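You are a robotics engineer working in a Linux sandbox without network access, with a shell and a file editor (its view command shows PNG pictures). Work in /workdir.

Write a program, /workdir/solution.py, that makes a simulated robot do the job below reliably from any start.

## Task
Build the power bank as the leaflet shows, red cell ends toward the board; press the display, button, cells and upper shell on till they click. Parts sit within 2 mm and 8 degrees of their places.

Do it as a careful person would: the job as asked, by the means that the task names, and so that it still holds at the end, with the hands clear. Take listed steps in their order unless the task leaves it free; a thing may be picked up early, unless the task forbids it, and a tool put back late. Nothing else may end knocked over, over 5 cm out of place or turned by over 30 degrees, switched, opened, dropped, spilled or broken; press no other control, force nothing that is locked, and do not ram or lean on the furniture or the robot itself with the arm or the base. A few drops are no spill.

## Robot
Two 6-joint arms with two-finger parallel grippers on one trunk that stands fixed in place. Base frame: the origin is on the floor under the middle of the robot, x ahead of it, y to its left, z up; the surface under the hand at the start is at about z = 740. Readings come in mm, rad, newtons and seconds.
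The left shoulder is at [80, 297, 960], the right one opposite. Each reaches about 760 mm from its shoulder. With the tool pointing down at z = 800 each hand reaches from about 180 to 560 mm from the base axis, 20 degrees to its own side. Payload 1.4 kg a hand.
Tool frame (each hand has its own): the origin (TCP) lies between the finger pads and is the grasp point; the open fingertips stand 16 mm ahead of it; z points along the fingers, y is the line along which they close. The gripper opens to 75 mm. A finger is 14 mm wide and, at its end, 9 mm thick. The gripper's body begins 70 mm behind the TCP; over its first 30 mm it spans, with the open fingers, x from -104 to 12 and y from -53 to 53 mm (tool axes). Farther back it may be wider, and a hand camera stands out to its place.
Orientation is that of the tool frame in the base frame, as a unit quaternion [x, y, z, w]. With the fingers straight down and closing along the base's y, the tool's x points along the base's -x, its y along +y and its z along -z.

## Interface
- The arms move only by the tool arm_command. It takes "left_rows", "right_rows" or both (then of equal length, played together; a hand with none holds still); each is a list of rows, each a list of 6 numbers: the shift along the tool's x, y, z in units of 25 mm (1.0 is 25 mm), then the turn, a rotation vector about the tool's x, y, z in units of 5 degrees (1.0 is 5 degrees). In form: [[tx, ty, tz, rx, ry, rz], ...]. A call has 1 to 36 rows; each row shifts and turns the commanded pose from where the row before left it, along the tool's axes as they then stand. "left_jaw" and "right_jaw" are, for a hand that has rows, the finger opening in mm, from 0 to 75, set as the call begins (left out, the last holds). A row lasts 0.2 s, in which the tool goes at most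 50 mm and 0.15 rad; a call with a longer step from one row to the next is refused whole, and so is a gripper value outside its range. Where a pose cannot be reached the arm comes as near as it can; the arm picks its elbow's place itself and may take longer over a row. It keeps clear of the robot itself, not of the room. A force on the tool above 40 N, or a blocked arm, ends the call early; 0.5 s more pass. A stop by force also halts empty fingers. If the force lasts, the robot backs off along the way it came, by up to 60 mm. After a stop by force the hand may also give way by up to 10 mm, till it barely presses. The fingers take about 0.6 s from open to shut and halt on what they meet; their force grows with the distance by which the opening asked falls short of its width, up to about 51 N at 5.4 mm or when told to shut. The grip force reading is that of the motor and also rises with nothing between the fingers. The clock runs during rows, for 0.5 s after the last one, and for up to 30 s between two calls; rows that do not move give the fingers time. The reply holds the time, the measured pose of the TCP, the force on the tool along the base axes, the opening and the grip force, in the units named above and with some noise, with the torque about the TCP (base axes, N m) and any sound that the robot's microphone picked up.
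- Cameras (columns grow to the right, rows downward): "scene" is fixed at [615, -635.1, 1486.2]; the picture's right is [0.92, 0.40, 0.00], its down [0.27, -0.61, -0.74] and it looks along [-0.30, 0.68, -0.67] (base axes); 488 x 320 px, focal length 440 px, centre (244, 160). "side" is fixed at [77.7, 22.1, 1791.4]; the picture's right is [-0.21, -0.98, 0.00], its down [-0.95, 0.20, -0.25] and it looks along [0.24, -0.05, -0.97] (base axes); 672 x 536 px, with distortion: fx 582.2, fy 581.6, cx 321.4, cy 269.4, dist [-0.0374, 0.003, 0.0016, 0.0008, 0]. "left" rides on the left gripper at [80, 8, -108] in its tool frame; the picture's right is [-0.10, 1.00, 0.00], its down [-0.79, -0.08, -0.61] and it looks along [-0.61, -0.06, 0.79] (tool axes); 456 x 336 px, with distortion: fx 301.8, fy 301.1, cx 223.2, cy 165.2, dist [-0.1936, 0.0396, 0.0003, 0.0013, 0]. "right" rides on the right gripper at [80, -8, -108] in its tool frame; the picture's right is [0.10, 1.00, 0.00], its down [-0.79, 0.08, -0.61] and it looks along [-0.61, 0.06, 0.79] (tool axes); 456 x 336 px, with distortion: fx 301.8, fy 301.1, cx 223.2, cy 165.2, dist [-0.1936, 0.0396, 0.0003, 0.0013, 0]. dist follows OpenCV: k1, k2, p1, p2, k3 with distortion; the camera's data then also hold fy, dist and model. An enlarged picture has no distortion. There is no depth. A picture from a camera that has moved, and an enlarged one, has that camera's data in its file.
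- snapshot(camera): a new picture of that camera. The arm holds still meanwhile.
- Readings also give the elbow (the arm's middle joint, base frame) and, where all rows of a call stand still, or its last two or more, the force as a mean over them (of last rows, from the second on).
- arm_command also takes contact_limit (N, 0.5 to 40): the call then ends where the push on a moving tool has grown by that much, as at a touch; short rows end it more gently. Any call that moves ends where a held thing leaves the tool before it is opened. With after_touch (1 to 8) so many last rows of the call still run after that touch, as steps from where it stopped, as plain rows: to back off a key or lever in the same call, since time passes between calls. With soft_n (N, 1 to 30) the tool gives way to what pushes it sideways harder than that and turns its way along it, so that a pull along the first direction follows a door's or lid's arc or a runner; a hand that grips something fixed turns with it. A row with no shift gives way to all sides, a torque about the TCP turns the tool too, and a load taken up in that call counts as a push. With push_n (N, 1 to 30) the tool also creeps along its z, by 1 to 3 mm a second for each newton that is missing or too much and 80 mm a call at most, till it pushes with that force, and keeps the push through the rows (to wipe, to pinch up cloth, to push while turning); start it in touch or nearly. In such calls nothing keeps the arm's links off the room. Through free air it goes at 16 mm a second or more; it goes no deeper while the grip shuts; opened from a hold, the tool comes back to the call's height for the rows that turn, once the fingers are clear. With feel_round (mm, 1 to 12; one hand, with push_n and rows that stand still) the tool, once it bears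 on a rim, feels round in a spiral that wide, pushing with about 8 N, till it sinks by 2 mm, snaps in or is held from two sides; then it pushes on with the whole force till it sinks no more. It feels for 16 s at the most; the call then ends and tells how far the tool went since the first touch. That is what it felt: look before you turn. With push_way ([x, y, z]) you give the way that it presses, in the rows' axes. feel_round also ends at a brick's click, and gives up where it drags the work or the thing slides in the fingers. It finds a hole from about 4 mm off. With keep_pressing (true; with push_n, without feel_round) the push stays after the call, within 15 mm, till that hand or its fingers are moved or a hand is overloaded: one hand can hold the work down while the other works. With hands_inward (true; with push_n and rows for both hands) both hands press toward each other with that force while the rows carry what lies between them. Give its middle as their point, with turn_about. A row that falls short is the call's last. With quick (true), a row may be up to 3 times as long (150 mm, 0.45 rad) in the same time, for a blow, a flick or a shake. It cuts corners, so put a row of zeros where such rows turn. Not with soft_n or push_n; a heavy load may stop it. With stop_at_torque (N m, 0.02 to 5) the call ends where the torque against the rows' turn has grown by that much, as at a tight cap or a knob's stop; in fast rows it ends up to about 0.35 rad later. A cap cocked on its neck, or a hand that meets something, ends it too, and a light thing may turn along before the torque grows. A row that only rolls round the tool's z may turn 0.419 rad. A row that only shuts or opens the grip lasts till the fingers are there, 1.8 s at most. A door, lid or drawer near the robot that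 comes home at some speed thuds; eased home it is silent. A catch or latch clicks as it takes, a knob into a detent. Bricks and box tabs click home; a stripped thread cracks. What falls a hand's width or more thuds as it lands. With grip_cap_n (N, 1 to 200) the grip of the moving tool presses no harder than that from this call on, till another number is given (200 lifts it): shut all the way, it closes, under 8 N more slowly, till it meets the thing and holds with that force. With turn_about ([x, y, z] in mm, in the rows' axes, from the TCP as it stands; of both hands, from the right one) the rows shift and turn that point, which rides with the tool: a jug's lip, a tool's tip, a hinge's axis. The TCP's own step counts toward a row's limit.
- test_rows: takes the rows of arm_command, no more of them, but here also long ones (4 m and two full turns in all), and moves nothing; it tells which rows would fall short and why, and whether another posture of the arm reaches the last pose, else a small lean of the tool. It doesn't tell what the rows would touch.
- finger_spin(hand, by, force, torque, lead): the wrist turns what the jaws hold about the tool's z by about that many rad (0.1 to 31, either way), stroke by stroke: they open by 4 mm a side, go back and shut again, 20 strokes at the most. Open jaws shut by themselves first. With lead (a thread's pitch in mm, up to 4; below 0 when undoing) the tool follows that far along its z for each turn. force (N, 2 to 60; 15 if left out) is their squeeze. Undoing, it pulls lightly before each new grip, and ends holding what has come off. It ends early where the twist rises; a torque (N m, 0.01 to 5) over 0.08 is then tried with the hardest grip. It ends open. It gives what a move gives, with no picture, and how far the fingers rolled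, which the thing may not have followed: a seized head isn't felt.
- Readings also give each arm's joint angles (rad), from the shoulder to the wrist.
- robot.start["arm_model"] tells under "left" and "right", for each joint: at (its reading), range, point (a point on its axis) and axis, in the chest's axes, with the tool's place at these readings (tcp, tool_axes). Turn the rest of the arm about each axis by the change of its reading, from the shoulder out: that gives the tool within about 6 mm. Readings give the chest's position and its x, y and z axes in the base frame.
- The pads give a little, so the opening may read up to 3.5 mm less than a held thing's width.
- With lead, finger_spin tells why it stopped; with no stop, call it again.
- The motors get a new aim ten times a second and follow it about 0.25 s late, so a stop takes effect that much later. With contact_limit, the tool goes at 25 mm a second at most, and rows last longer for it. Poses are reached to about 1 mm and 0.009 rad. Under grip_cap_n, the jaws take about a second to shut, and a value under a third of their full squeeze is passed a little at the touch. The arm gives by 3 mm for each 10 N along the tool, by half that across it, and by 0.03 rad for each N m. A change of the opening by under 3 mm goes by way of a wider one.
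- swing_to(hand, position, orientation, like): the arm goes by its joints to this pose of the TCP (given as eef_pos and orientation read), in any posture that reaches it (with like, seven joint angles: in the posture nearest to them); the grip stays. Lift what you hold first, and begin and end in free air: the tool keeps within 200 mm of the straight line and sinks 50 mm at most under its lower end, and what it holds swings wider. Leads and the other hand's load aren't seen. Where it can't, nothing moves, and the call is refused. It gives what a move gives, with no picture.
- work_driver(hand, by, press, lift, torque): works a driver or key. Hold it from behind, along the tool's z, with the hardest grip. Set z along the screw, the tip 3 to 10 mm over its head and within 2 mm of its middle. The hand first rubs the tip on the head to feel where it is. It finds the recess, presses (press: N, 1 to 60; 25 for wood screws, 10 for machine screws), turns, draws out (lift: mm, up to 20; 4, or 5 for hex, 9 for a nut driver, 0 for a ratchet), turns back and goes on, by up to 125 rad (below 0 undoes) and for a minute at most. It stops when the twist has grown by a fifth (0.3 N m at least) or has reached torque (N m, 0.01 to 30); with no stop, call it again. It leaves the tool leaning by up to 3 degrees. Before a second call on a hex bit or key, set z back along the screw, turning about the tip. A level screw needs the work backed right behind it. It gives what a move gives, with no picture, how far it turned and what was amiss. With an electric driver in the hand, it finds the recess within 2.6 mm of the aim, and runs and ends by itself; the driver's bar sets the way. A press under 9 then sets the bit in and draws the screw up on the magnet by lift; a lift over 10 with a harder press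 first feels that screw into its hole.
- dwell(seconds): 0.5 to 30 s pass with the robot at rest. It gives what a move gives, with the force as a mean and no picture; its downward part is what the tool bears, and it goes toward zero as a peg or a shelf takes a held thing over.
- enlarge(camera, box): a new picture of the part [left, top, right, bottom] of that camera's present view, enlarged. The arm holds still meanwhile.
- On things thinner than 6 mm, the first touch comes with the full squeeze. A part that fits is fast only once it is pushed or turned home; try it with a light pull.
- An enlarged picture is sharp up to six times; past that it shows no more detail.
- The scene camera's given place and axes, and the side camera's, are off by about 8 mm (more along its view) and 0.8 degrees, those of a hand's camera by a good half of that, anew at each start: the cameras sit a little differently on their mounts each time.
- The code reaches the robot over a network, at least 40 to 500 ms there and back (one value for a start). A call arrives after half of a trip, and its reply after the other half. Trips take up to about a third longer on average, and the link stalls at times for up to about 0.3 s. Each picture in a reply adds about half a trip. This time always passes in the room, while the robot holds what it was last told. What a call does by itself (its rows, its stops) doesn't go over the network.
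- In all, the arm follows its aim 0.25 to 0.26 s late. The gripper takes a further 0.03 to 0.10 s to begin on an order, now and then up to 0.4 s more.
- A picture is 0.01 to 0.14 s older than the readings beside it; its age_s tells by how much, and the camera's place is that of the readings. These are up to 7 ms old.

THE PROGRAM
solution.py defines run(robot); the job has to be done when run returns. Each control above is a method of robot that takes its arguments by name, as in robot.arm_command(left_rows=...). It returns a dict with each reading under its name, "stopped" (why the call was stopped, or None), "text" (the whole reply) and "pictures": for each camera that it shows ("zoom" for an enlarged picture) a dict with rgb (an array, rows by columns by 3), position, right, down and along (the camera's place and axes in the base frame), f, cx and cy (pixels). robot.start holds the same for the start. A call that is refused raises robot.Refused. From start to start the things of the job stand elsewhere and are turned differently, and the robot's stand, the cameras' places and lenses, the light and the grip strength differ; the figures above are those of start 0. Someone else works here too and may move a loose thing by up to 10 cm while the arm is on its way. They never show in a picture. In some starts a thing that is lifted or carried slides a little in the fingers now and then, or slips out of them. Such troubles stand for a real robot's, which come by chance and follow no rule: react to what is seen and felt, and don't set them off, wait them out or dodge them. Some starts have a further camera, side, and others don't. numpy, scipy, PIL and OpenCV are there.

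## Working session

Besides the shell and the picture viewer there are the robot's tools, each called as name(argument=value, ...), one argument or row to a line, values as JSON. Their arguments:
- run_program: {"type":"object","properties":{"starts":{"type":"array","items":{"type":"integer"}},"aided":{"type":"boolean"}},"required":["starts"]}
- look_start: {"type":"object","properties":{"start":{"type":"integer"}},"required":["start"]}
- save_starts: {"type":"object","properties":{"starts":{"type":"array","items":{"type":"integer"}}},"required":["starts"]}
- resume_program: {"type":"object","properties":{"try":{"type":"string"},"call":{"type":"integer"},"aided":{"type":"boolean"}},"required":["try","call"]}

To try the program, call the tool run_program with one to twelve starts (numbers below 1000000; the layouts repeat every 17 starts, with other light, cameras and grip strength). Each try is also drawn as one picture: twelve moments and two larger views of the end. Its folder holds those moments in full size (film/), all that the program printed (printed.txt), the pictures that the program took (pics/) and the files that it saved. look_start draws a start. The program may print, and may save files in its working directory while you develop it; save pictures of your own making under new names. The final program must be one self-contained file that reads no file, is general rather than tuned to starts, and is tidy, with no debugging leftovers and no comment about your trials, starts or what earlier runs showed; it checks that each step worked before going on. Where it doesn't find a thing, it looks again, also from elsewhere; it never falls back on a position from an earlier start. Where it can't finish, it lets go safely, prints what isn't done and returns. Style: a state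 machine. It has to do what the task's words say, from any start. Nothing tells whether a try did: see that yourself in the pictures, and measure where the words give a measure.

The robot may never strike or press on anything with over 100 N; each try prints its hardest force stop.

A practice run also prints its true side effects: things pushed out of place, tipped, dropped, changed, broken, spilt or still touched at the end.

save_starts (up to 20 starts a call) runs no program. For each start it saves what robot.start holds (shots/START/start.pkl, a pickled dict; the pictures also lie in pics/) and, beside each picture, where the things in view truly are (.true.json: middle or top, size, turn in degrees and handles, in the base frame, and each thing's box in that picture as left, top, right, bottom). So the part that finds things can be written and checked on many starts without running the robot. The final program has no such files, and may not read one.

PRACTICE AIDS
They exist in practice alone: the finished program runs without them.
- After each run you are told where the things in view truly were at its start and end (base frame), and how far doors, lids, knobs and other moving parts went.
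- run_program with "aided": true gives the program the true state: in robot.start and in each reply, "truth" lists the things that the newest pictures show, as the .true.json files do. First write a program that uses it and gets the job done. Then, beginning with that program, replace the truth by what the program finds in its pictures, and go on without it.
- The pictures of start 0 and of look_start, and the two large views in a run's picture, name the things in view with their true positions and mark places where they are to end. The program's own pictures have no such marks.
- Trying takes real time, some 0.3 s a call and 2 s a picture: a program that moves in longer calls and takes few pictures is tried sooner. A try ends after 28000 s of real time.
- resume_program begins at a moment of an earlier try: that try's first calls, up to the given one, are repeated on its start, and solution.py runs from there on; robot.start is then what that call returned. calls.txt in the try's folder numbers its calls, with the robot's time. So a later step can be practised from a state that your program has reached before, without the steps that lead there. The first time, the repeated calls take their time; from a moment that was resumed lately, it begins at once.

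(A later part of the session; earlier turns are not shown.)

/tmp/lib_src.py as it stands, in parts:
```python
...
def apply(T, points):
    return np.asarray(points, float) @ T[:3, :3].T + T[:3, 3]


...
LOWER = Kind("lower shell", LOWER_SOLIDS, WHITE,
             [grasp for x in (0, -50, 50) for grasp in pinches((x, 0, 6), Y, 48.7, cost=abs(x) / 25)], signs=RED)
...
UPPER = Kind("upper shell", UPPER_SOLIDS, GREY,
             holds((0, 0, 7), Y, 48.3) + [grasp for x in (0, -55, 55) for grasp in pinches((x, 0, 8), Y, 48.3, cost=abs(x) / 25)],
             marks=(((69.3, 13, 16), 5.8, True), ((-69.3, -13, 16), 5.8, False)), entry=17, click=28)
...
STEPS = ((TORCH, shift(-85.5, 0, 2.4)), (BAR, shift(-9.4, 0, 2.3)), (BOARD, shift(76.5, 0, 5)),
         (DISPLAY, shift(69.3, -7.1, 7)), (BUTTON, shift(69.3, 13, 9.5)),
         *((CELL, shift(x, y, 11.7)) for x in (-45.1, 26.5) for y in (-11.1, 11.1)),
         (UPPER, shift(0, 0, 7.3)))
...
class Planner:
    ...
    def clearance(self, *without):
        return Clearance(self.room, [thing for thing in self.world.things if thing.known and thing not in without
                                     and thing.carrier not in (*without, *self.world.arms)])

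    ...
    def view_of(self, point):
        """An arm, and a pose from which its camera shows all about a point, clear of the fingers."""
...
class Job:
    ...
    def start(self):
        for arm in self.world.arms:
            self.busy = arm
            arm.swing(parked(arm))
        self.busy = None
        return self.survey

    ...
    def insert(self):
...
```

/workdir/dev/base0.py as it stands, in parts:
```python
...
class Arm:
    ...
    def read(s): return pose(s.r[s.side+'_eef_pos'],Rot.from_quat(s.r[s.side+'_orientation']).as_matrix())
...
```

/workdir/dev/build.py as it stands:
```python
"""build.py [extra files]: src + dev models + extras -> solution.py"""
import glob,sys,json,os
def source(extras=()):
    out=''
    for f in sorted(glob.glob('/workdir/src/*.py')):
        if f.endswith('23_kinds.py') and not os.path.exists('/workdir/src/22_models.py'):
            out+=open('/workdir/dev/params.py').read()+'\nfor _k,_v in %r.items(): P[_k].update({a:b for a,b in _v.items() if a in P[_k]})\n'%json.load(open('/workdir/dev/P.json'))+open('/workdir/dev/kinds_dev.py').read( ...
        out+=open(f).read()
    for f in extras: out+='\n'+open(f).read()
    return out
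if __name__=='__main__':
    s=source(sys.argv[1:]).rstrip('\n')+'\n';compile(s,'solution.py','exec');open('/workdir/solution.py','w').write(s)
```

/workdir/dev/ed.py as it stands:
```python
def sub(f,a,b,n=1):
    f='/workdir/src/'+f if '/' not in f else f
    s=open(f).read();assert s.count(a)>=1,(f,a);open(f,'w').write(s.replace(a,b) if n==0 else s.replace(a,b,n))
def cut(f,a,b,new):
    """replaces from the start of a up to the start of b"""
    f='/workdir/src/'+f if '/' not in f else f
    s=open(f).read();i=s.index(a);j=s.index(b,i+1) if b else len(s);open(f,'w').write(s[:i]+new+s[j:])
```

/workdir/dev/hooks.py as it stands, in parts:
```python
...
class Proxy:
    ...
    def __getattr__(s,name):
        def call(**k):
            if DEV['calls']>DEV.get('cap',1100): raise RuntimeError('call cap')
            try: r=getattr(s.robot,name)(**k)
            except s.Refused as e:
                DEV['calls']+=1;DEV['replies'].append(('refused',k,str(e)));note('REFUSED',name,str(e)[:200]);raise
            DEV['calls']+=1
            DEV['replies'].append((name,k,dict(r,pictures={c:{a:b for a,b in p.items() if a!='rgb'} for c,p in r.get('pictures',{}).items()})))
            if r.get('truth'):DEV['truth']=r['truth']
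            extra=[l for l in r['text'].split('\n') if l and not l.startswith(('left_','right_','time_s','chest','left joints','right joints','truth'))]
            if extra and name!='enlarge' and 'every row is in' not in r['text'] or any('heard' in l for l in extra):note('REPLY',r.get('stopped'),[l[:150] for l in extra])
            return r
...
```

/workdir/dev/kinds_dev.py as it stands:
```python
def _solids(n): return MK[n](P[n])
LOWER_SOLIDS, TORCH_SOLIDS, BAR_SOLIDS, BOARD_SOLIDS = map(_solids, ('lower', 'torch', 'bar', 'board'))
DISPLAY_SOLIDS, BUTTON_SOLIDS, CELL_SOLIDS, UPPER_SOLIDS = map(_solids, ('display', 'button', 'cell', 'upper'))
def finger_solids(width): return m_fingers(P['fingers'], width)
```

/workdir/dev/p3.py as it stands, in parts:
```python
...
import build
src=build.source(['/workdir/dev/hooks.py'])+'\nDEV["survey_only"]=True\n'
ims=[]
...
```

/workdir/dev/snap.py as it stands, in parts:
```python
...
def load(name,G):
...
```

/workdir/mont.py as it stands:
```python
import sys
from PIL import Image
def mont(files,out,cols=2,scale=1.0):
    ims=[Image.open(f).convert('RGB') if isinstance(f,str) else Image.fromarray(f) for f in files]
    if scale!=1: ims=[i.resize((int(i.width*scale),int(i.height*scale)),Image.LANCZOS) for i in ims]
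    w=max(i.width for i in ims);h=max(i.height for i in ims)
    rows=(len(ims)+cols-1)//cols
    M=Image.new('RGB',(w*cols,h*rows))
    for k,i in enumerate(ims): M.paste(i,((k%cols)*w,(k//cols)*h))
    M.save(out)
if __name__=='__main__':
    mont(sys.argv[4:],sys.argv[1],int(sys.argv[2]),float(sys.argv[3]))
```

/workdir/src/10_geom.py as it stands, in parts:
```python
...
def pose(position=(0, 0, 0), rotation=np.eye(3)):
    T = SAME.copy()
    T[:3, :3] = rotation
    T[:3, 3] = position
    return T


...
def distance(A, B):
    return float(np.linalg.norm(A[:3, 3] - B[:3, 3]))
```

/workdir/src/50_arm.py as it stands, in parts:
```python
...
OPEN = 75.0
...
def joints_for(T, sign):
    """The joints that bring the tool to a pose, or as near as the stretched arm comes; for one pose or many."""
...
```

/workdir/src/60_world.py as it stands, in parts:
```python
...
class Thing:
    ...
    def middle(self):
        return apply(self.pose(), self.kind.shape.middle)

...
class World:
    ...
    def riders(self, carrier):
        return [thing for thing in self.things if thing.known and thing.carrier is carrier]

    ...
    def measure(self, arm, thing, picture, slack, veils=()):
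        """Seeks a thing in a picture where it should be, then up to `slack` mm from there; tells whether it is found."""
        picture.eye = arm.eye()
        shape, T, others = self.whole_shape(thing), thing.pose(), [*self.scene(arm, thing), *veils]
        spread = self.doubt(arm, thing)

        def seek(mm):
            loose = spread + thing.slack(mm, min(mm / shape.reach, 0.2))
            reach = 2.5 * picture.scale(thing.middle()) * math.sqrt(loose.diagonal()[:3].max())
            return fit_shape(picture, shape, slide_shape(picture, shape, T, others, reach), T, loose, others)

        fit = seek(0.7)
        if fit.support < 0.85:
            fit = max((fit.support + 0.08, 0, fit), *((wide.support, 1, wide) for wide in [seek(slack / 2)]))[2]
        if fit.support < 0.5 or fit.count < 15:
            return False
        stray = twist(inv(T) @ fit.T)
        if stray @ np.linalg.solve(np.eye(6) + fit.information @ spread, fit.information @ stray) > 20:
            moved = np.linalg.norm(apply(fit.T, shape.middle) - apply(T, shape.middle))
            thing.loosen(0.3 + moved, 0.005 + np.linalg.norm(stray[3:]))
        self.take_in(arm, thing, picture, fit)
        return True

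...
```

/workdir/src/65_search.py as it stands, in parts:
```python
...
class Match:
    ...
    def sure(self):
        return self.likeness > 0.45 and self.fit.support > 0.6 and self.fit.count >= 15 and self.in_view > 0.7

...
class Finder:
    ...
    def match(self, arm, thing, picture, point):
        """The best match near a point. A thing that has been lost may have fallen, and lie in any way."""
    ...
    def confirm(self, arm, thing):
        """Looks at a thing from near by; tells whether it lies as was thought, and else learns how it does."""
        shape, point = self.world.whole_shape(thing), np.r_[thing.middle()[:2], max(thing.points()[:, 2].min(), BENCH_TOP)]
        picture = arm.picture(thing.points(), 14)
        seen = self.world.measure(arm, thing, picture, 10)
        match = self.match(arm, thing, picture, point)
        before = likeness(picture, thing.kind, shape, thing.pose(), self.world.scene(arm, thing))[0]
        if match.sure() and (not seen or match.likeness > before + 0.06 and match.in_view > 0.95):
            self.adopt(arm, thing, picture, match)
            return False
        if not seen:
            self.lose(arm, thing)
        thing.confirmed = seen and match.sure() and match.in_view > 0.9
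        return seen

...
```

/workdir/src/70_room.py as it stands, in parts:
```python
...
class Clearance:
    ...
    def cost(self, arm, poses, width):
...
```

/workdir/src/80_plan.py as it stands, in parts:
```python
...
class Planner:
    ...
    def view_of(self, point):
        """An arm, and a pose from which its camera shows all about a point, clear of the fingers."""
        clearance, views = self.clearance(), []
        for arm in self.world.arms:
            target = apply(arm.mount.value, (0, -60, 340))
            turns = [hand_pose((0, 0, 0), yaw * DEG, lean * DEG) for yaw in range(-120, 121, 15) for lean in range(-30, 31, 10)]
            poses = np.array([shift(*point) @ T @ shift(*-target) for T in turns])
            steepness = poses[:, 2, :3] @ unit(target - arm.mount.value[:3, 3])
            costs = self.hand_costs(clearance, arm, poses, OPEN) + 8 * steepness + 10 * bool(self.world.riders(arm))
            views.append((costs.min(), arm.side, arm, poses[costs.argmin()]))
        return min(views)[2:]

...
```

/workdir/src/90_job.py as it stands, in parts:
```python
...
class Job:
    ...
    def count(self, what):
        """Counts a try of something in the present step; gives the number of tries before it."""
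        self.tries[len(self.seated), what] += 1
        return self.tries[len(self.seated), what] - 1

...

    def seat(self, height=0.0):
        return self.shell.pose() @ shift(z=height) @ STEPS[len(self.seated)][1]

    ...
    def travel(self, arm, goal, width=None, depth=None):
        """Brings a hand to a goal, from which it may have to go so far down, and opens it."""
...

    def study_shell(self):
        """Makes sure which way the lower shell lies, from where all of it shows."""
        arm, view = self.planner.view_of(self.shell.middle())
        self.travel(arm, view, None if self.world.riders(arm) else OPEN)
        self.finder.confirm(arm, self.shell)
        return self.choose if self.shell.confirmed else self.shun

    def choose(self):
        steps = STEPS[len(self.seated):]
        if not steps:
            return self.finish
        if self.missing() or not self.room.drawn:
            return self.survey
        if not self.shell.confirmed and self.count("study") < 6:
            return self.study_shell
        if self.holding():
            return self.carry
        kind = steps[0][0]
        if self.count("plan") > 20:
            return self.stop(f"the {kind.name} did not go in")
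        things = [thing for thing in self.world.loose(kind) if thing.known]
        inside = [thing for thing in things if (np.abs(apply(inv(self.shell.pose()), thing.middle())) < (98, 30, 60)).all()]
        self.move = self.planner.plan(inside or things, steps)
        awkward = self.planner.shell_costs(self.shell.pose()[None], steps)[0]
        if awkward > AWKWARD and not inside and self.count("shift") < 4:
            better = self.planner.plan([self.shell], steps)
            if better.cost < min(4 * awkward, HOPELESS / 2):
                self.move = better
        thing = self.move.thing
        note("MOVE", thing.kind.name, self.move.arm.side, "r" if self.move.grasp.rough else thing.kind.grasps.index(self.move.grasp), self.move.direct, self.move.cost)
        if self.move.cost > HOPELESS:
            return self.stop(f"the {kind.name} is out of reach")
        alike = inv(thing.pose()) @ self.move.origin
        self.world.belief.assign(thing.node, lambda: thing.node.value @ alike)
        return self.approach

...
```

```bash
cd /workdir && grep -n "def distance" -A4 src/10_geom.py; cat > /tmp/e.py <<'E'
exec(open('/workdir/dev/ed.py').read())
f='65_search.py'
sub(f,'''        thing.confirmed = seen and match.sure() and match.in_view > 0.9
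''','''        thing.confirmed |= bool(seen and match.sure() and match.in_view > 0.9 and distance(match.fit.T, thing.pose()) < 20)
''')
f='90_job.py'
cut(f,'    def study_shell(','    def choose(','''    def study(self):
        """Makes sure which way a shell lies, from where all of it shows."""
        thing = self.unconfirmed()[0]
        arm, view = self.planner.view_of(thing.middle())
        self.travel(arm, view, None if self.world.riders(arm) else OPEN)
        self.finder.confirm(arm, thing)
        return self.choose if thing.confirmed else self.shun

''')
sub(f,'''        if not self.shell.confirmed and self.count("study") < 6:
            return self.study_shell
''','''        if self.unconfirmed() and self.count("study") < 6:
            return self.study
''')
sub(f,'''    def seat(self, height''','''    def unconfirmed(self):
        kinds = {LOWER, UPPER} & {LOWER, STEPS[len(self.seated)][0]}
        return [thing for thing in self.world.riders(None) if thing.kind in kinds and not thing.confirmed]

    def seat(self, height''')
sub('/workdir/dev/hooks.py',"'truth'))]","'truth','head pan'))]")
E
python3 /tmp/e.py; for s in 57 67 59 63 53; do python3 dev/s.py 021_start$s | sed 's/<None \[.head pan[^>]*>//g; s/  */ /g' | cut -c1-130; done
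```

```text
90:def distance(A, B):
91-    return float(np.linalg.norm(A[:3, 3] - B[:3, 3]))
92-
93-
== 021_start57 The power bank is built.
89 torc Lr~ 15: a1 g(1,-1,-1) ?tor ?tor ?tor ?tor aside 
115 torc R0 2: a1 g(-0,0,-0) a4 D6(1.5,-2.5) a2 D1(1.1,-1.7) I=0.34 
154 cont Rr~ 14: ?con 
159 cont Rr~ 18: ?con 
176 cont Rr~ 18: a2 g(-3,3,3) ?con ?con ?con ?con aside 
207 cont L0 2: a2 g(1,2,0) a2 D1(0.6,-0.5) I=0.54 
237 boar R1~ 6: a2 g(0,1,1) aside 
265 boar L1 2: a3 g(-1,-1,-0) a4 D0(-0.4,0.5) I=0.56 
299 disp R6~ 6: a1 g(1,3,-0) aside 
325 disp L0 2: a2 g(0,1,1) a4 ! D-1(-0.4,-3.0) P-1 I=1.04 
362 butt L4~ 6: a2 g(-0,-0,1) aside 
389 butt L0 2: a3 g(1,3,1) ?but a1 ?but a2 ?but a1 D0(1.0,-0.3) ! P-2 I=0.83 
426 cell L1 3: a2 g(-1,2,-1) a4 D-1(-0.9,0.2) I=1.44 a2 ! F-0 I=1.55 
464 cell L0~ 6: a3 g(0,-1,-1) aside 
490 cell L1 2: a2 g(-0,2,0) aside 
512 cell L1 2: a3 g(2,0,2) a5 D1(-1.7,-0.9) I=0.80 a3 ! F-1 I=0.75 
557 cell R61~ 8: a4 g(-1,-0,1) ?cel ?cel aside 
589 cell L1 2: a4 g(-2,-1,0) a5 D-1(-0.8,-1.1) I=0.67 a1 ! F-1 I=0.40 
636 cell L46~ 10: a2 g(1,0,-1) aside 
658 cell L1 2: a2 g(-2,-3,1) a3 D0(0.9,-1.4) I=0.48 a5 ! F-0 I=0.89 
701 uppe L2~ 6: a2 g(3,1,-1) aside 
728 uppe L1 2: a2 g(-0,-1,0) a7 ! D0(-0.6,-1.4) P-1 I=2.06
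== 021_start67 right hand): the held thing left the tool; the commanded pose is now the measured one | The power bank is built.
53 torc L14~ 6: a1 g(-0,-0,-0) aside 
79 torc L1 2: a3 g(1,0,0) a2 D1(1.8,-0.5) I=0.28 
108 cont R66~ 10: a2 g(-1,-7,0) ?con ?con 
136 cont R66~ 9: a1 g(-1,1,0) aside 
159 cont R1 2: a2 g(-5,1,0) a3 D-2(-0.6,-0.2) I=0.44 
187 boar L13~ 8: a1 g(-3,-2,2) ?boa ?cel ?but 
316 boar L0 5: a1 g(0,-1,-4) 
328 boar L0 5: a2 g(1,-2,-3) 
342 boar R0~ 6: a3 g(1,1,-2) aside 
373 boar R1 2: a2 g(-0,1,0) a4 D0(3.8,-1.7) I=0.80 
405 disp L6 3: a3 g(2,-1,2) a4 D0(0.0,0.6) P-1 I=0.63 a3 ! F-1 I=0.23 
461 cell L1~ 6: a3 g(-2,1,0) aside 
486 butt L1 2: a1 g(-1,0,0) a3 D-0(0.9,1.5) ! P-0 I=0.18 
515 cell R1 2: a2 g(1,1,3) a2 D-0(-0.1,0.6) I=1.07 a2 ! F-1 I=1.31 
552 cell R1 2: a2 g(-2,0,0) a2 D0(-0.0,1.1) I=1.67 a2 ! F0 I=1.74 
589 cell L0 2: a2 g(-0,2,0) a2 D-1(-0.4,0.7) I=1.14 a2 ! F-1 I=0.52 
629 cell R2~ 6: a3 g(0,-1,-0) aside 
661 cell R1 2: a2 g(0,4,-0) <stopped in row 10 (right hand): the held thing left the tool> 
678 cell R1 2: a3 g(0,-0,1) a2 D0(0.1,-0.7) I=2.08 a3 ! F0 I=1.32 
718 uppe L0 2: a3 g(0,-1,-0) aside 
756 uppe L0 2: a2 g(-1,-2,1) a4 D4(-0.1,-0.1) ! P3 I=0.89
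== 021_start59 Interrupted: the left arm was stopped: out of reach | The power bank is built.
<ne ['head pan, tilt: [0.384, 1.201]']> <ne ['head pan, tilt: [0.384, 1.201]']> <ne ['head pan, tilt: [0.384, 1.201]']> <one ['hea
74 torc R0 3: <one ['head pan, tilt: [0.384, 1.201]']> <one ['head pan, tilt: [0.384, 1.201]']> 
78 torc R0 2: <one ['head pan, tilt: [0.384, 1.201]']> <one ['head pan, tilt: [0.384, 1.201]']> a1 <one ['head pan, tilt: [0.384, 
141 cont L1 2: a1 a1 g(-1,-0,-0) a1 a1 a1 D0(0.5,0.3) I=0.54 
170 boar L1 2: a1 a1 g(-1,-1,1) a1 a1 a1 a1 D6(-1.1,0.1) a1 D0(1.1,-0.2) I=1.20 
206 disp L102~ 10: a1 g(-1,1,0) aside 
228 disp R0 2: a1 a1 a1 g(0,-2,0) a1 a1 D1(0.1,-0.9) ! P0 I=0.46 
262 butt L36~ 15: 
267 butt L36~ 15: a1 a1 a1 g(0,-3,-0) ?but ?but aside 
295 butt R49~ 9: a1 a1 g(-1,-1,0) ?but 
320 butt R43~ 13: 
323 butt R46~ 10: a1 g(0,-0,-1) ?but ?but aside 
351 butt L0 2: a1 a1 a1 g(-0,-1,2) ?but a1 ?but a1 ! D0(-2.1,-0.1) P0 I=0.63 
386 cell L1 2: a1 a1 g(1,1,0) a1 D-0(-0.7,-0.2) I=0.88 a1 a1 ! F-0 I=0.97 
419 cell L1 4: a1 a1 a1 a1 a1 a1 a1 a1 a1 a1 a1 a1 
446 cell L1 4: a1 ?cel 
453 cell L0~ 6: <None ["left hand out of reach, approached as far as the arm> 
459 cell L4~ 6: a1 a1 g(0,-2,-1) aside 
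484 cell L1 2: a1 a1 g(-0,0,0) a1 a1 a1 a1 D1(-0.4,0.5) I=0.88 a1 a1 a1 ! F-0 I=0.40 
527 cell L11~ 7: ?cel 
530 cell L1 4: a1 a1 g(-0,-0,0) a1 a1 D1(-1.1,-0.8) I=0.36 a1 ! F-1 I=0.88 
567 cell L10~ 7: a1 a1 g(2,-1,-1) aside 
594 cell L1 2: a1 a1 g(-0,0,2) a1 a1 a1 D-0(-0.6,0.3) I=0.59 a1 a1 a1 ! F-0 I=0.70 
634 uppe L1 2: a1 a1 g(1,0,0) a1 a1 a1 a1 a1 ! D-0(1.3,0.7) P-0 I=1.56 
== 021_start63 The power bank is built.
86 torc L6 2: a1 g(1,-0,2) a2 D0(1.2,-0.1) I=0.22 
112 cont L1 2: a3 g(-1,-1,-0) a5 D0(1.3,1.5) I=0.46 
146 boar R1 2: a2 g(-2,-3,-0) a2 D1(0.4,-0.7) I=0.53 
175 disp R1 2: a2 g(-1,-1,0) a3 D0(1.0,-0.7) ! P-0 I=0.55 
205 butt L11~ 7: a3 g(2,1,-0) aside 
234 butt R1 2: a2 g(-0,0,-0) a1 ?but a1 ?but a1 ! D0(-0.2,-1.3) P0 I=0.63 
268 cell L0 2: a2 g(0,0,2) a3 D0(1.8,-0.0) I=0.21 a3 ! F0 I=0.44 
309 cell R1 2: a2 g(-0,-1,1) a2 D0(-0.7,1.3) I=0.83 a5 ! F-2 I=0.73 
351 cell R4~ 7: a3 g(-3,-1,1) aside 
384 cell R1 2: a2 g(-1,-2,2) a1 D1(-1.7,0.8) I=1.09 a6 ! F-1 I=0.33 
424 cell L48~ 7: a4 g(2,-0,0) aside 
453 cell R1 2: a2 g(-1,-1,0) a3 D0(0.9,0.9) I=1.68 a2 ! F-0 I=1.76 
493 uppe L5~ 6: a6 g(-6,-0,-9) 
515 uppe L13~ 8: a2 g(1,1,-0) aside 
540 uppe L0 2: a3 g(-0,-1,-1) a7 ! D-0(0.1,-0.4) P0 I=2.11
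== 021_start53 right hand): the held thing left the tool; the commanded pose is now the measured one | The power bank is built.
79 torc R7 3: a4 g(-2,1,1) a8 D-2(1.9,-0.6) I=0.40 
121 cont R1 2: a2 g(0,-0,2) ?con a1 D1(-0.4,1.2) I=0.82 
147 boar R1 2: a1 g(1,0,-0) a4 D5(1.5,-1.9) a6 D4(1.7,0.3) a4 aside 
211 boar R1 2: a1 g(-1,-2,-0) a2 aside 
243 boar R1 2: a3 g(-3,3,-1) a1 D0(-0.2,1.7) I=1.07 
269 disp L1 2: a2 g(-1,2,-0) a4 D0(0.9,1.3) P1 I=0.57 a1 ! F-0 I=0.29 
319 butt R8~ 7: a3 g(-2,-1,1) aside 
348 butt R1 2: a4 g(2,-1,0) ?but a1 ?but ?but ?but ?but ?but aside 
387 butt R1 2: a2 g(0,1,-1) ?but a1 ?but a1 ?but a1 ?but a1 ?but a1 ?but a1 ! D0(-0.2,0.9) P0 I=0.26 
428 cell R1 2: a2 g(-2,-0,0) a4 D-1(-0.5,0.0) I=1.31 a1 ! F0 I=0.49 
467 cell L0 2: a3 g(-1,-0,0) a2 D-2(1.6,2.9) I=2.65 a5 ! F-0 I=0.62 
510 cell L2 5: a4 g(-1,1,1) a3 D1(-0.1,1.0) I=1.06 a1 ! F0 I=0.93 
551 cell Lr~ 12: a2 g(-0,-2,2) aside 
577 cell R1 2: a1 g(1,0,1) <stopped in row 7 (right hand): the held thing left the tool;> 
597 cell R1 2: a2 g(1,1,-0) a3 D0(1.4,-2.5) I=2.47 a1 ! F-0 I=1.04 
635 uppe L0 2: a2 g(2,-1,2) a3 D0(-0.7,-1.0) ! P-1 I=3.39
```

```bash
cd /workdir && cat > /tmp/e.py <<'E'
exec(open('/workdir/dev/ed.py').read())
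f='65_search.py'
sub(f,'''        thing.confirmed |= bool(seen and match.sure() and match.in_view > 0.9 and distance(match.fit.T, thing.pose()) < 20)
''','''        agrees = np.abs(apply(match.fit.T, shape.corners) - apply(thing.pose(), shape.corners)).max() < 15
        thing.confirmed |= bool(seen and agrees and match.sure() and match.in_view > 0.9)
''')
E
python3 /tmp/e.py; grep -h "UNSEEN" runs/021_start{53,57,63}/notes.txt | grep "but\|con\|tor" | cut -c1-60 | head -40 | paste - -; cd dev;  python3 - <<'E'
import sys,glob,os,re
sys.path.insert(0,'/workdir')
from mont import mont
for f in glob.glob('/workdir/tmp/*'):os.remove(f)
fs=[]
for r in ('53','57','63','59'):
    L=[l.split() for l in open('/workdir/runs/021_start%s/notes.txt'%r) if 'UNSEEN' in l and l.split()[2] in('button','contact','torch')]
    for w in L[::max(1,len(L)//4)][:4]: fs+=sorted(glob.glob('/workdir/runs/021_start%s/m%03d_*_%s.jpg'%(r,int(w[0]),w[2][:3])))[:1]
mont(fs,'/workdir/tmp/a.png',4,.9)
E
```

```text
135 UNSEEN contact bar 0.50 15 [-0.3 1.5 0.8 | -0.2 0.8 -0.4	370 UNSEEN button 1.00 8 [0.0 -0.0 -0.0 | 0.2 -0.0 -0.0]
373 UNSEEN button 0.71 5 [0.0 -0.2 -0.1 | -0.1 -0.0 0.0]	374 UNSEEN button 0.87 13 [-0.0 -0.1 0.1 | -0.4 0.1 0.0]
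375 UNSEEN button 1.00 10 [-0.0 -0.2 -0.0 | -0.3 0.0 0.0]	376 UNSEEN button 1.00 10 [-0.0 -0.2 -0.0 | -0.3 0.0 0.0]
377 UNSEEN button 0.89 8 [-0.0 -0.1 -0.0 | -0.3 0.0 0.0]	404 UNSEEN button 0.80 8 [0.0 -0.1 -0.0 | -0.2 -0.0 0.0]
407 UNSEEN button 1.00 10 [0.0 -0.1 -0.0 | -0.2 -0.0 0.0]	410 UNSEEN button 1.00 8 [0.0 0.0 -0.1 | 0.1 -0.0 -0.0]
413 UNSEEN button 1.00 9 [0.0 -0.0 -0.0 | -0.2 -0.0 -0.0]	416 UNSEEN button 0.92 11 [0.0 0.0 -0.0 | 0.1 -0.0 0.0]
419 UNSEEN button 1.00 9 [0.0 0.0 -0.0 | -0.0 -0.0 -0.0]	102 UNSEEN torch 0.31 36 [0.1 -0.1 0.2 | -0.8 -0.3 -0.3]
103 UNSEEN torch 0.31 25 [0.1 -0.1 0.1 | -0.9 0.2 0.3]	106 UNSEEN torch 0.31 37 [-0.0 -0.1 0.2 | -0.8 0.1 -0.0]
107 UNSEEN torch 0.31 25 [0.3 -0.1 0.1 | -1.0 0.4 -1.4]	159 UNSEEN contact bar 0.45 28 [3.3 -0.0 3.6 | 0.1 -0.2 -1.4
162 UNSEEN contact bar 0.00 0 [0.0 0.0 -0.0 | 0.0 -0.0 0.0]	193 UNSEEN contact bar 0.35 12 [-0.4 -0.5 -4.4 | -3.3 1.5 -1
194 UNSEEN contact bar 0.19 7 [-0.3 -0.1 -3.8 | -1.5 2.5 -0.	197 UNSEEN contact bar 0.76 13 [-2.1 0.1 1.3 | 0.1 -1.2 0.8]
198 UNSEEN contact bar 0.77 10 [-2.1 0.8 1.4 | 0.1 -0.4 0.8]	409 UNSEEN button 1.00 13 [-0.0 -0.0 -0.0 | -0.1 0.1 0.0]
412 UNSEEN button 1.00 14 [-0.0 0.0 -0.1 | -0.8 0.0 0.0]	417 UNSEEN button 1.00 11 [-0.0 0.0 -0.1 | -0.7 0.0 0.0]
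256 UNSEEN button 1.00 14 [0.0 -0.1 -0.0 | -0.5 -0.0 -0.0]	259 UNSEEN button 1.00 14 [-0.0 -0.1 -0.0 | 0.1 -0.0 -0.0]
```

```bash
cd /workdir && cat > /tmp/e.py <<'E'
exec(open('/workdir/dev/ed.py').read())
sub('60_world.py','if fit.support < 0.5 or fit.count < 15:','if fit.support < 0.5 or fit.count < (7 if fit.support > 0.8 else 15):')
E
python3 /tmp/e.py; python3 dev/build.py dev/hooks.py; python3 - <<'E'
exec(open('/workdir/dev/lib.py').read())
import pickle
class R: pass
R.start=pickle.load(open('/workdir/shots/0/start.pkl','rb'));j=Job(R)
for p in ((202,-213,745),(339,-6,745),(490,30,745),(700,140,745),(400,435,745)):
    a,T=j.planner.view_of(np.array(p,float));print(a.side,T[:3,3].round(),joints_for(T,a.sign).round(2),j.planner.clearance().cost(a,T[None],OPEN))
E
```

```text
right [ 249. -278.  943.] [ 0.35 -0.36  2.27  1.24 -0.   -1.75] [0.96]
right [339. -37. 956.] [ 0.44  0.27  1.79  0.98 -0.51  1.78] [0.32]
left [482.  60. 956.] [-0.27  0.63  1.27  1.09  0.5  -1.89] [1.64]
left [587. 264. 876.] [-0.01  0.84  1.08  0.84  0.36  0.71] [0.27]
left [408. 442. 958.] [ 0.13  0.3   1.67  1.13 -0.35  1.7 ] [0.26]
```

```bash
cd /workdir && cat > /tmp/e.py <<'E'
exec(open('/workdir/dev/ed.py').read())
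sub('80_plan.py','for yaw in range(-120, 121, 15)','for yaw in range(-90, 91, 15)')
sub('80_plan.py','+ 8 * steepness + 10','+ 8 * steepness + poses[:, 0, 0] + 10')
E
python3 /tmp/e.py; python3 dev/build.py dev/hooks.py
```

```text
(no output)
```

run_program(
  starts=[78,75,72,81,83,68,69,71],
)

```text
start 78: the program ran to its end; ended at 1116 s after 500 calls; force stops 0; side effects: none; picture: runs/023_start78/film.png
truly, at the start (base frame, mm): white lower shell middle [339.0, -6.0, 747.0], turned -1.0 degrees; black contact bar middle [548.0, 92.0, 751.0], turned -178.0 degrees; yellow torch module middle [405.0, 158.0, 748.0], turned -10.0 degrees; green charger board middle [322.0, 67.0, 744.0], turned 76.0 degrees; blue charge display middle [349.0, -78.0, 747.0], turned -58.0 degrees; red button cap middle [513.0, 39.0, 751.0], turned -163.0 degrees; purple cell middle [290.0, 291.0, 749.0], turned -73.0 degrees; purple cell middle [463.0, 313.0, 749.0], turned -28.0 degrees; purple cell middle [333.0, 171.0, 749.0], turned -75.0 degrees; purple cell middle [447.0, -182.0, 752.0], turned -6.0 degrees; grey upper shell middle [353.0, 340.0, 748.0], turned 88.0 degrees; red test lead middle [370.0, -410.0, 743.0]; red banana plug middle [479.0, -378.0, 745.0], turned -90.0 degrees; red banana plug middle [479.0, -442.0, 745.0], turned -90.0 degrees; leaflet middle [721.0, 67.0, 873.0], turned -86.0 degrees
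truly, at the end (base frame, mm): white lower shell middle [339.0, -18.0, 747.0], turned 0.0 degrees; black contact bar middle [329.0, -17.0, 750.0], turned 180.0 degrees; yellow torch module middle [253.0, -17.0, 751.0], turned 0.0 degrees; green charger board middle [415.0, -18.0, 749.0], turned 0.0 degrees; blue charge display middle [408.0, -25.0, 754.0], turned 0.0 degrees; red button cap middle [408.0, -5.0, 757.0], turned -131.0 degrees; purple cell middle [365.0, -29.0, 752.0], turned 0.0 degrees; purple cell middle [293.0, -28.0, 752.0], turned 0.0 degrees; purple cell middle [294.0, -6.0, 752.0], turned -1.0 degrees; purple cell middle [365.0, -7.0, 752.0], turned 0.0 degrees; grey upper shell middle [339.0, -18.0, 755.0], turned 0.0 degrees
The power bank is built.

start 75: the program ran to its end; ended at 2342 s after 1021 calls; force stops 2, the hardest at 40 N; side effects: none; picture: runs/023_start75/film.png
truly, at the start (base frame, mm): white lower shell middle [465.0, 50.0, 747.0], turned 136.0 degrees; black contact bar middle [347.0, -94.0, 748.0], turned -102.0 degrees; yellow torch module middle [321.0, -12.0, 748.0], turned 81.0 degrees; green charger board middle [383.0, 15.0, 744.0], turned -40.0 degrees; blue charge display middle [383.0, -263.0, 750.0], turned 126.0 degrees; red button cap middle [349.0, -393.0, 748.0], turned -60.0 degrees; purple cell middle [566.0, 40.0, 751.0], turned 119.0 degrees; purple cell middle [285.0, -176.0, 749.0], turned -12.0 degrees; purple cell middle [500.0, -141.0, 752.0], turned -65.0 degrees; purple cell middle [698.0, 142.0, 749.0], turned -49.0 degrees; grey upper shell middle [555.0, 165.0, 748.0], turned 43.0 degrees; red banana plug middle [213.0, -394.0, 745.0], turned -135.0 degrees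; red test lead middle [113.0, -340.0, 743.0]
truly, at the end (base frame, mm): white lower shell middle [436.0, 20.0, 747.0], turned 139.0 degrees; black contact bar middle [444.0, 15.0, 750.0], turned -41.0 degrees; yellow torch module middle [501.0, -35.0, 751.0], turned 139.0 degrees; green charger board middle [378.0, 70.0, 749.0], turned 139.0 degrees; blue charge display middle [388.0, 70.0, 754.0], turned 139.0 degrees; purple cell middle [423.0, 46.0, 752.0], turned 139.0 degrees; purple cell middle [463.0, -18.0, 752.0], turned 139.0 degrees; purple cell middle [478.0, -1.0, 752.0], turned 139.0 degrees; purple cell middle [767.0, 210.0, 749.0], turned -45.0 degrees; grey upper shell middle [631.0, 152.0, 748.0], turned 23.0 degrees; red banana plug middle [213.0, -394.0, 745.0], turned -135.0 degrees
Interrupted: the left arm was stopped: stopped in row 5 (left hand): the force on the tool passed its limit at 40 N (the readings are from after the stop); the commanded pose is now the measured one
Interrupted: the left arm was stopped: stopped in row 25 (left hand): the force on the tool passed its limit at 40 N (the readings are from after the stop); the commanded pose is now the measured one
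Not done, as the cell was not found. Still to be fitted: cell, upper shell.

start 72: the program ran to its end; ended at 1470 s after 614 calls; force stops 0; side effects: none; picture: runs/023_start72/film.png
truly, at the start (base frame, mm): white lower shell middle [429.0, 41.0, 747.0], turned -131.0 degrees; black contact bar middle [477.0, -11.0, 751.0], turned 106.0 degrees; yellow torch module middle [300.0, -179.0, 748.0], turned 48.0 degrees; green charger board middle [458.0, -85.0, 747.0], turned -76.0 degrees; blue charge display middle [649.0, -68.0, 747.0], turned 169.0 degrees; red button cap middle [360.0, -63.0, 748.0], turned 35.0 degrees; purple cell middle [503.0, 203.0, 749.0], turned 100.0 degrees; purple cell middle [700.0, 50.0, 752.0], turned 51.0 degrees; purple cell middle [588.0, -96.0, 752.0], turned -108.0 degrees; purple cell middle [273.0, -24.0, 749.0], turned 87.0 degrees; grey upper shell middle [657.0, 209.0, 748.0], turned 147.0 degrees; red banana plug middle [213.0, -324.0, 745.0], turned -135.0 degrees; red test lead middle [113.0, -269.0, 743.0]; red banana plug middle [168.0, -369.0, 745.0], turned -135.0 degrees; leaflet middle [721.0, -208.0, 873.0], turned -129.0 degrees
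truly, at the end (base frame, mm): white lower shell middle [367.0, 38.0, 747.0], turned -130.0 degrees; black contact bar middle [373.0, 45.0, 750.0], turned -130.0 degrees; yellow torch module middle [422.0, 104.0, 751.0], turned -130.0 degrees; green charger board middle [319.0, -20.0, 749.0], turned -130.0 degrees; blue charge display middle [318.0, -10.0, 754.0], turned -129.0 degrees; red button cap middle [333.0, -23.0, 757.0], turned -90.0 degrees; purple cell middle [388.0, 80.0, 752.0], turned -130.0 degrees; purple cell middle [700.0, 50.0, 752.0], turned 51.0 degrees; purple cell middle [342.0, 24.0, 752.0], turned -130.0 degrees; purple cell middle [405.0, 65.0, 752.0], turned -130.0 degrees; grey upper shell middle [657.0, 209.0, 748.0], turned 147.0 degrees; red banana plug middle [213.0, -324.0, 745.0], turned -135.0 degrees; red banana plug middle [168.0, -369.0, 745.0], turned -135.0 degrees
Interrupted: the left arm was stopped: stopped in row 29 (left hand): the arm was blocked; the commanded pose is now the measured one
Not done, as the cell is out of reach. Still to be fitted: cell, upper shell.

start 81: the program ran to its end; ended at 1729 s after 853 calls; force stops 0; side effects: pb cell on the floor; picture: runs/023_start81/film.png
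truly, at the start (base frame, mm): white lower shell middle [328.0, -134.0, 747.0], turned -136.0 degrees; black contact bar middle [263.0, -94.0, 748.0], turned 160.0 degrees; yellow torch module middle [478.0, -199.0, 751.0], turned 49.0 degrees; green charger board middle [225.0, -345.0, 744.0], turned -104.0 degrees; blue charge display middle [450.0, -160.0, 750.0], turned -73.0 degrees; red button cap middle [589.0, -104.0, 751.0], turned 24.0 degrees; purple cell middle [508.0, -27.0, 751.0], turned 172.0 degrees; purple cell middle [202.0, -213.0, 749.0], turned -127.0 degrees; purple cell middle [383.0, 34.0, 749.0], turned 139.0 degrees; purple cell middle [288.0, -220.0, 749.0], turned 44.0 degrees; grey upper shell middle [581.0, 121.0, 748.0], turned 14.0 degrees; leaflet middle [593.0, -398.0, 873.0], turned -150.0 degrees; red banana plug middle [142.0, -465.0, 745.0], turned -135.0 degrees
truly, at the end (base frame, mm): white lower shell middle [329.0, -128.0, 747.0], turned -136.0 degrees; black contact bar middle [336.0, -122.0, 750.0], turned 45.0 degrees; yellow torch module middle [390.0, -69.0, 751.0], turned -136.0 degrees; green charger board middle [276.0, -182.0, 749.0], turned -136.0 degrees; blue charge display middle [276.0, -172.0, 754.0], turned -136.0 degrees; red button cap middle [290.0, -186.0, 757.0], turned 134.0 degrees; purple cell middle [369.0, -105.0, 752.0], turned -136.0 degrees; purple cell middle [194.0, -25.0, 55.0], turned -149.0 degrees; purple cell middle [354.0, -89.0, 752.0], turned -136.0 degrees; purple cell middle [938.0, -131.0, 9.0], turned 89.0 degrees; grey upper shell middle [581.0, 121.0, 748.0], turned 14.0 degrees
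Not done, as the cell was not found. Still to be fitted: cell, cell, upper shell.

start 83: the program ran to its end; ended at 1852 s after 1032 calls; force stops 0; side effects: pb cell on the floor; picture: runs/023_start83/film.png
truly, at the start (base frame, mm): white lower shell middle [491.0, 150.0, 747.0], turned 85.0 degrees; black contact bar middle [704.0, -41.0, 750.0], turned -45.0 degrees; yellow torch module middle [489.0, 2.0, 748.0], turned -134.0 degrees; green charger board middle [606.0, 48.0, 747.0], turned -80.0 degrees; blue charge display middle [595.0, 142.0, 750.0], turned 130.0 degrees; red button cap middle [639.0, 110.0, 751.0], turned -109.0 degrees; purple cell middle [547.0, 432.0, 749.0], turned -97.0 degrees; purple cell middle [503.0, -78.0, 749.0], turned -13.0 degrees; purple cell middle [393.0, 276.0, 749.0], turned 41.0 degrees; purple cell middle [409.0, 191.0, 749.0], turned 74.0 degrees; grey upper shell middle [412.0, 424.0, 748.0], turned 118.0 degrees; red test lead middle [470.0, -310.0, 743.0]; red banana plug middle [579.0, -342.0, 745.0], turned -90.0 degrees; black banana plug middle [580.0, -408.0, 745.0], turned -90.0 degrees; red banana plug middle [579.0, -278.0, 745.0], turned -90.0 degrees
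truly, at the end (base frame, mm): white lower shell middle [496.0, 156.0, 747.0], turned 86.0 degrees; black contact bar middle [495.0, 146.0, 750.0], turned -95.0 degrees; yellow torch module middle [490.0, 71.0, 751.0], turned 86.0 degrees; green charger board middle [502.0, 232.0, 749.0], turned 86.0 degrees; blue charge display middle [508.0, 224.0, 754.0], turned -94.0 degrees; red button cap middle [488.0, 226.0, 757.0], turned -19.0 degrees; purple cell middle [481.0, 111.0, 752.0], turned 86.0 degrees; purple cell middle [509.0, 181.0, 752.0], turned 86.0 degrees; purple cell middle [572.0, 425.0, 9.0], turned -60.0 degrees; purple cell middle [504.0, 110.0, 752.0], turned 86.0 degrees; grey upper shell middle [412.0, 424.0, 748.0], turned 118.0 degrees; red test lead middle [470.0, -310.0, 743.0]
Not done, as the cell was not found. Still to be fitted: cell, upper shell.

start 68: the program ran to its end; ended at 1522 s after 527 calls; force stops 0; side effects: none; picture: runs/023_start68/film.png
truly, at the start (base frame, mm): white lower shell middle [291.0, -83.0, 747.0], turned -114.0 degrees; black contact bar middle [553.0, 36.0, 744.0], turned 0.0 degrees; yellow torch module middle [435.0, 43.0, 751.0], turned 63.0 degrees; green charger board middle [380.0, 233.0, 746.0], turned -154.0 degrees; blue charge display middle [491.0, -74.0, 750.0], turned 47.0 degrees; red button cap middle [223.0, 167.0, 748.0], turned -58.0 degrees; purple cell middle [290.0, 221.0, 749.0], turned 165.0 degrees; purple cell middle [381.0, 158.0, 751.0], turned -175.0 degrees; purple cell middle [511.0, 203.0, 752.0], turned -150.0 degrees; purple cell middle [272.0, 325.0, 749.0], turned -97.0 degrees; grey upper shell middle [329.0, 409.0, 748.0], turned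 -6.0 degrees; red test lead middle [320.0, -360.0, 743.0]; red banana plug middle [430.0, -328.0, 745.0], turned -90.0 degrees; red banana plug middle [430.0, -392.0, 745.0], turned -90.0 degrees
truly, at the end (base frame, mm): 
Not done, as the contact bar did not go in. Still to be fitted: contact bar, board, display, button, cell, cell, cell, cell, upper shell.

start 69: the program ran to its end; ended at 1989 s after 762 calls; force stops 0; side effects: none; picture: runs/023_start69/film.png
truly, at the start (base frame, mm): white lower shell middle [349.0, -147.0, 747.0], turned -82.0 degrees; black contact bar middle [502.0, 121.0, 751.0], turned -130.0 degrees; yellow torch module middle [544.0, 15.0, 751.0], turned -92.0 degrees; green charger board middle [604.0, -37.0, 746.0], turned -24.0 degrees; blue charge display middle [598.0, 15.0, 749.0], turned 51.0 degrees; red button cap middle [548.0, 122.0, 751.0], turned -168.0 degrees; purple cell middle [369.0, 188.0, 749.0], turned -71.0 degrees; purple cell middle [382.0, 55.0, 749.0], turned -103.0 degrees; purple cell middle [422.0, 192.0, 749.0], turned -91.0 degrees; purple cell middle [314.0, 126.0, 749.0], turned -104.0 degrees; grey upper shell middle [417.0, 357.0, 748.0], turned 21.0 degrees; red banana plug middle [479.0, -378.0, 745.0], turned -90.0 degrees; red test lead middle [370.0, -410.0, 743.0]; red banana plug middle [479.0, -442.0, 745.0], turned -90.0 degrees
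truly, at the end (base frame, mm): white lower shell middle [344.0, -143.0, 747.0], turned -84.0 degrees; black contact bar middle [342.0, -133.0, 750.0], turned 97.0 degrees; yellow torch module middle [334.0, -58.0, 751.0], turned -84.0 degrees; green charger board middle [351.0, -219.0, 749.0], turned -84.0 degrees; blue charge display middle [344.0, -212.0, 754.0], turned -84.0 degrees; red button cap middle [363.0, -210.0, 757.0], turned -158.0 degrees; purple cell middle [336.0, -170.0, 752.0], turned -84.0 degrees; purple cell middle [328.0, -99.0, 752.0], turned -84.0 degrees; purple cell middle [358.0, -168.0, 752.0], turned -84.0 degrees; purple cell middle [350.0, -97.0, 752.0], turned -84.0 degrees; grey upper shell middle [344.0, -143.0, 755.0], turned -84.0 degrees; red test lead middle [370.0, -410.0, 743.0]
The power bank is built.

start 71: the program ran to its end; ended at 1665 s after 693 calls; force stops 0; side effects: none; picture: runs/023_start71/film.png
truly, at the start (base frame, mm): white lower shell middle [306.0, 31.0, 747.0], turned 90.0 degrees; black contact bar middle [277.0, -243.0, 748.0], turned -81.0 degrees; yellow torch module middle [456.0, -238.0, 748.0], turned -101.0 degrees; green charger board middle [243.0, 76.0, 744.0], turned -87.0 degrees; blue charge display middle [273.0, -109.0, 747.0], turned -74.0 degrees; red button cap middle [391.0, -38.0, 751.0], turned -22.0 degrees; purple cell middle [247.0, 182.0, 749.0], turned 37.0 degrees; purple cell middle [447.0, 66.0, 752.0], turned -70.0 degrees; purple cell middle [465.0, -42.0, 752.0], turned 19.0 degrees; purple cell middle [536.0, 234.0, 752.0], turned 93.0 degrees; grey upper shell middle [331.0, 304.0, 748.0], turned 93.0 degrees; red banana plug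 middle [429.0, -378.0, 745.0], turned -90.0 degrees; red test lead middle [320.0, -410.0, 743.0]; red banana plug middle [429.0, -442.0, 745.0], turned -90.0 degrees; leaflet middle [706.0, 80.0, 873.0], turned -86.0 degrees
truly, at the end (base frame, mm): white lower shell middle [300.0, 24.0, 747.0], turned 93.0 degrees; black contact bar middle [301.0, 15.0, 750.0], turned -87.0 degrees; yellow torch module middle [305.0, -62.0, 751.0], turned 93.0 degrees; green charger board middle [295.0, 100.0, 749.0], turned 93.0 degrees; blue charge display middle [303.0, 93.0, 754.0], turned -87.0 degrees; red button cap middle [283.0, 92.0, 757.0], turned 49.0 degrees; purple cell middle [287.0, 50.0, 752.0], turned 93.0 degrees; purple cell middle [310.0, 51.0, 752.0], turned 93.0 degrees; purple cell middle [314.0, -21.0, 752.0], turned 94.0 degrees; purple cell middle [292.0, -22.0, 752.0], turned 94.0 degrees; grey upper shell middle [300.0, 24.0, 755.0], turned 93.0 degrees; red test lead middle [320.0, -410.0, 743.0]; red banana plug middle [429.0, -378.0, 745.0], turned -90.0 degrees; red banana plug middle [429.0, -442.0, 745.0], turned -90.0 degrees
The power bank is built.
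```

```bash
cd /workdir; python3 dev/s.py 023_start68 | cut -c1-150; python3 dev/s.py 023_start81 380 900 | cut -c1-200;  python3 dev/s.py 023_start83 500 1100 | cut -c1-200
```

```text
== 023_start68 r did not go in. Still to be fitted: contact bar, board, display, button, cell, cell, cell, cell, upper shell.
?tor ?dis 
88 torc L6 2: a1 g(1,-1,3) a2 D1(-0.2,0.7) I=0.33 
117 cont R115~ 14: a3 g(-4,-1,2) ?con 
149 cont R103~ 9: a2 g(-2,2,1) ?con ?con 
172 cont R109~ 14: 
175 cont R102~ 9: a2 g(4,1,-8) 
188 cont R102~ 12: a2 g(6,1,-8) 
200 cont R129~ 14: a2 g(4,0,-4) 
213 cont R97~ 14: a2 g(0,-2,-2) aside 
243 cont R103~ 9: a5 g(-2,1,1) ?con ?con ?con 
277 cont R103~ 9: a1 g(-2,-1,-3) 
289 cont R67~ 9: a2 g(6,2,-9) 
301 cont R66~ 12: a2 g(-2,-2,-2) 
316 cont R102~ 12: a1 ?con 
323 cont R109~ 14: a2 g(-2,1,-1) aside 
352 cont R66~ 9: a2 g(-1,-1,0) ?con ?con ?con 
393 cont R66~ 9: a2 g(-1,-3,-0) ?con ?con ?con 
428 cont R1 2: ?con 
433 cont R102~ 9: ?con 
441 cont R100~ 10: a2 g(1,-0,-3) ?con ?con 
468 cont R30~ 13: a4 g(-1,-2,1) 
497 cont R54~ 7: a1 g(-1,0,0) aside 
522 cont R1 2:
== 023_start81 Not done, as the cell was not found. Still to be fitted: cell, cell, upper shell.
381 cell L1 2: a1 g(2,1,-0) a8 D8(0.8,1.2) a3 D6(-0.6,1.7) a2 D7(1.0,2.0) a3 D-1(0.7,0.0) I=1.35 a2 ! F-1 I=1.87 
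449 cell R3 5: a2 g(1,0,2) aside 
476 cell L1 2: a2 g(-2,1,-0) a6 D-4(-0.8,3.5) I=1.03 a1 ! a7 F-1 I=0.90 
530 cell R56~ 7: a2 g(-0,-2,-1) aside 
560 cell R1 2: ?cel 
563 cell R1 2: ?cel 
566 cell L0~ 6: ?cel 
572 cell R99~ 69: <None ['heard: thud, thud, thud, thud']> ?cel
== 023_start83 Not done, as the cell was not found. Still to be fitted: cell, upper shell.
a5 D0(-0.4,0.0) I=0.53 a3 ! F-1 I=0.72 
528 cell R2~ 6: a2 g(-0,-2,0) aside 
555 cell L1 2: a2 g(-1,-0,0) a2 D-1(-0.6,-2.2) I=1.87 a2 ! F-1 I=0.28
```

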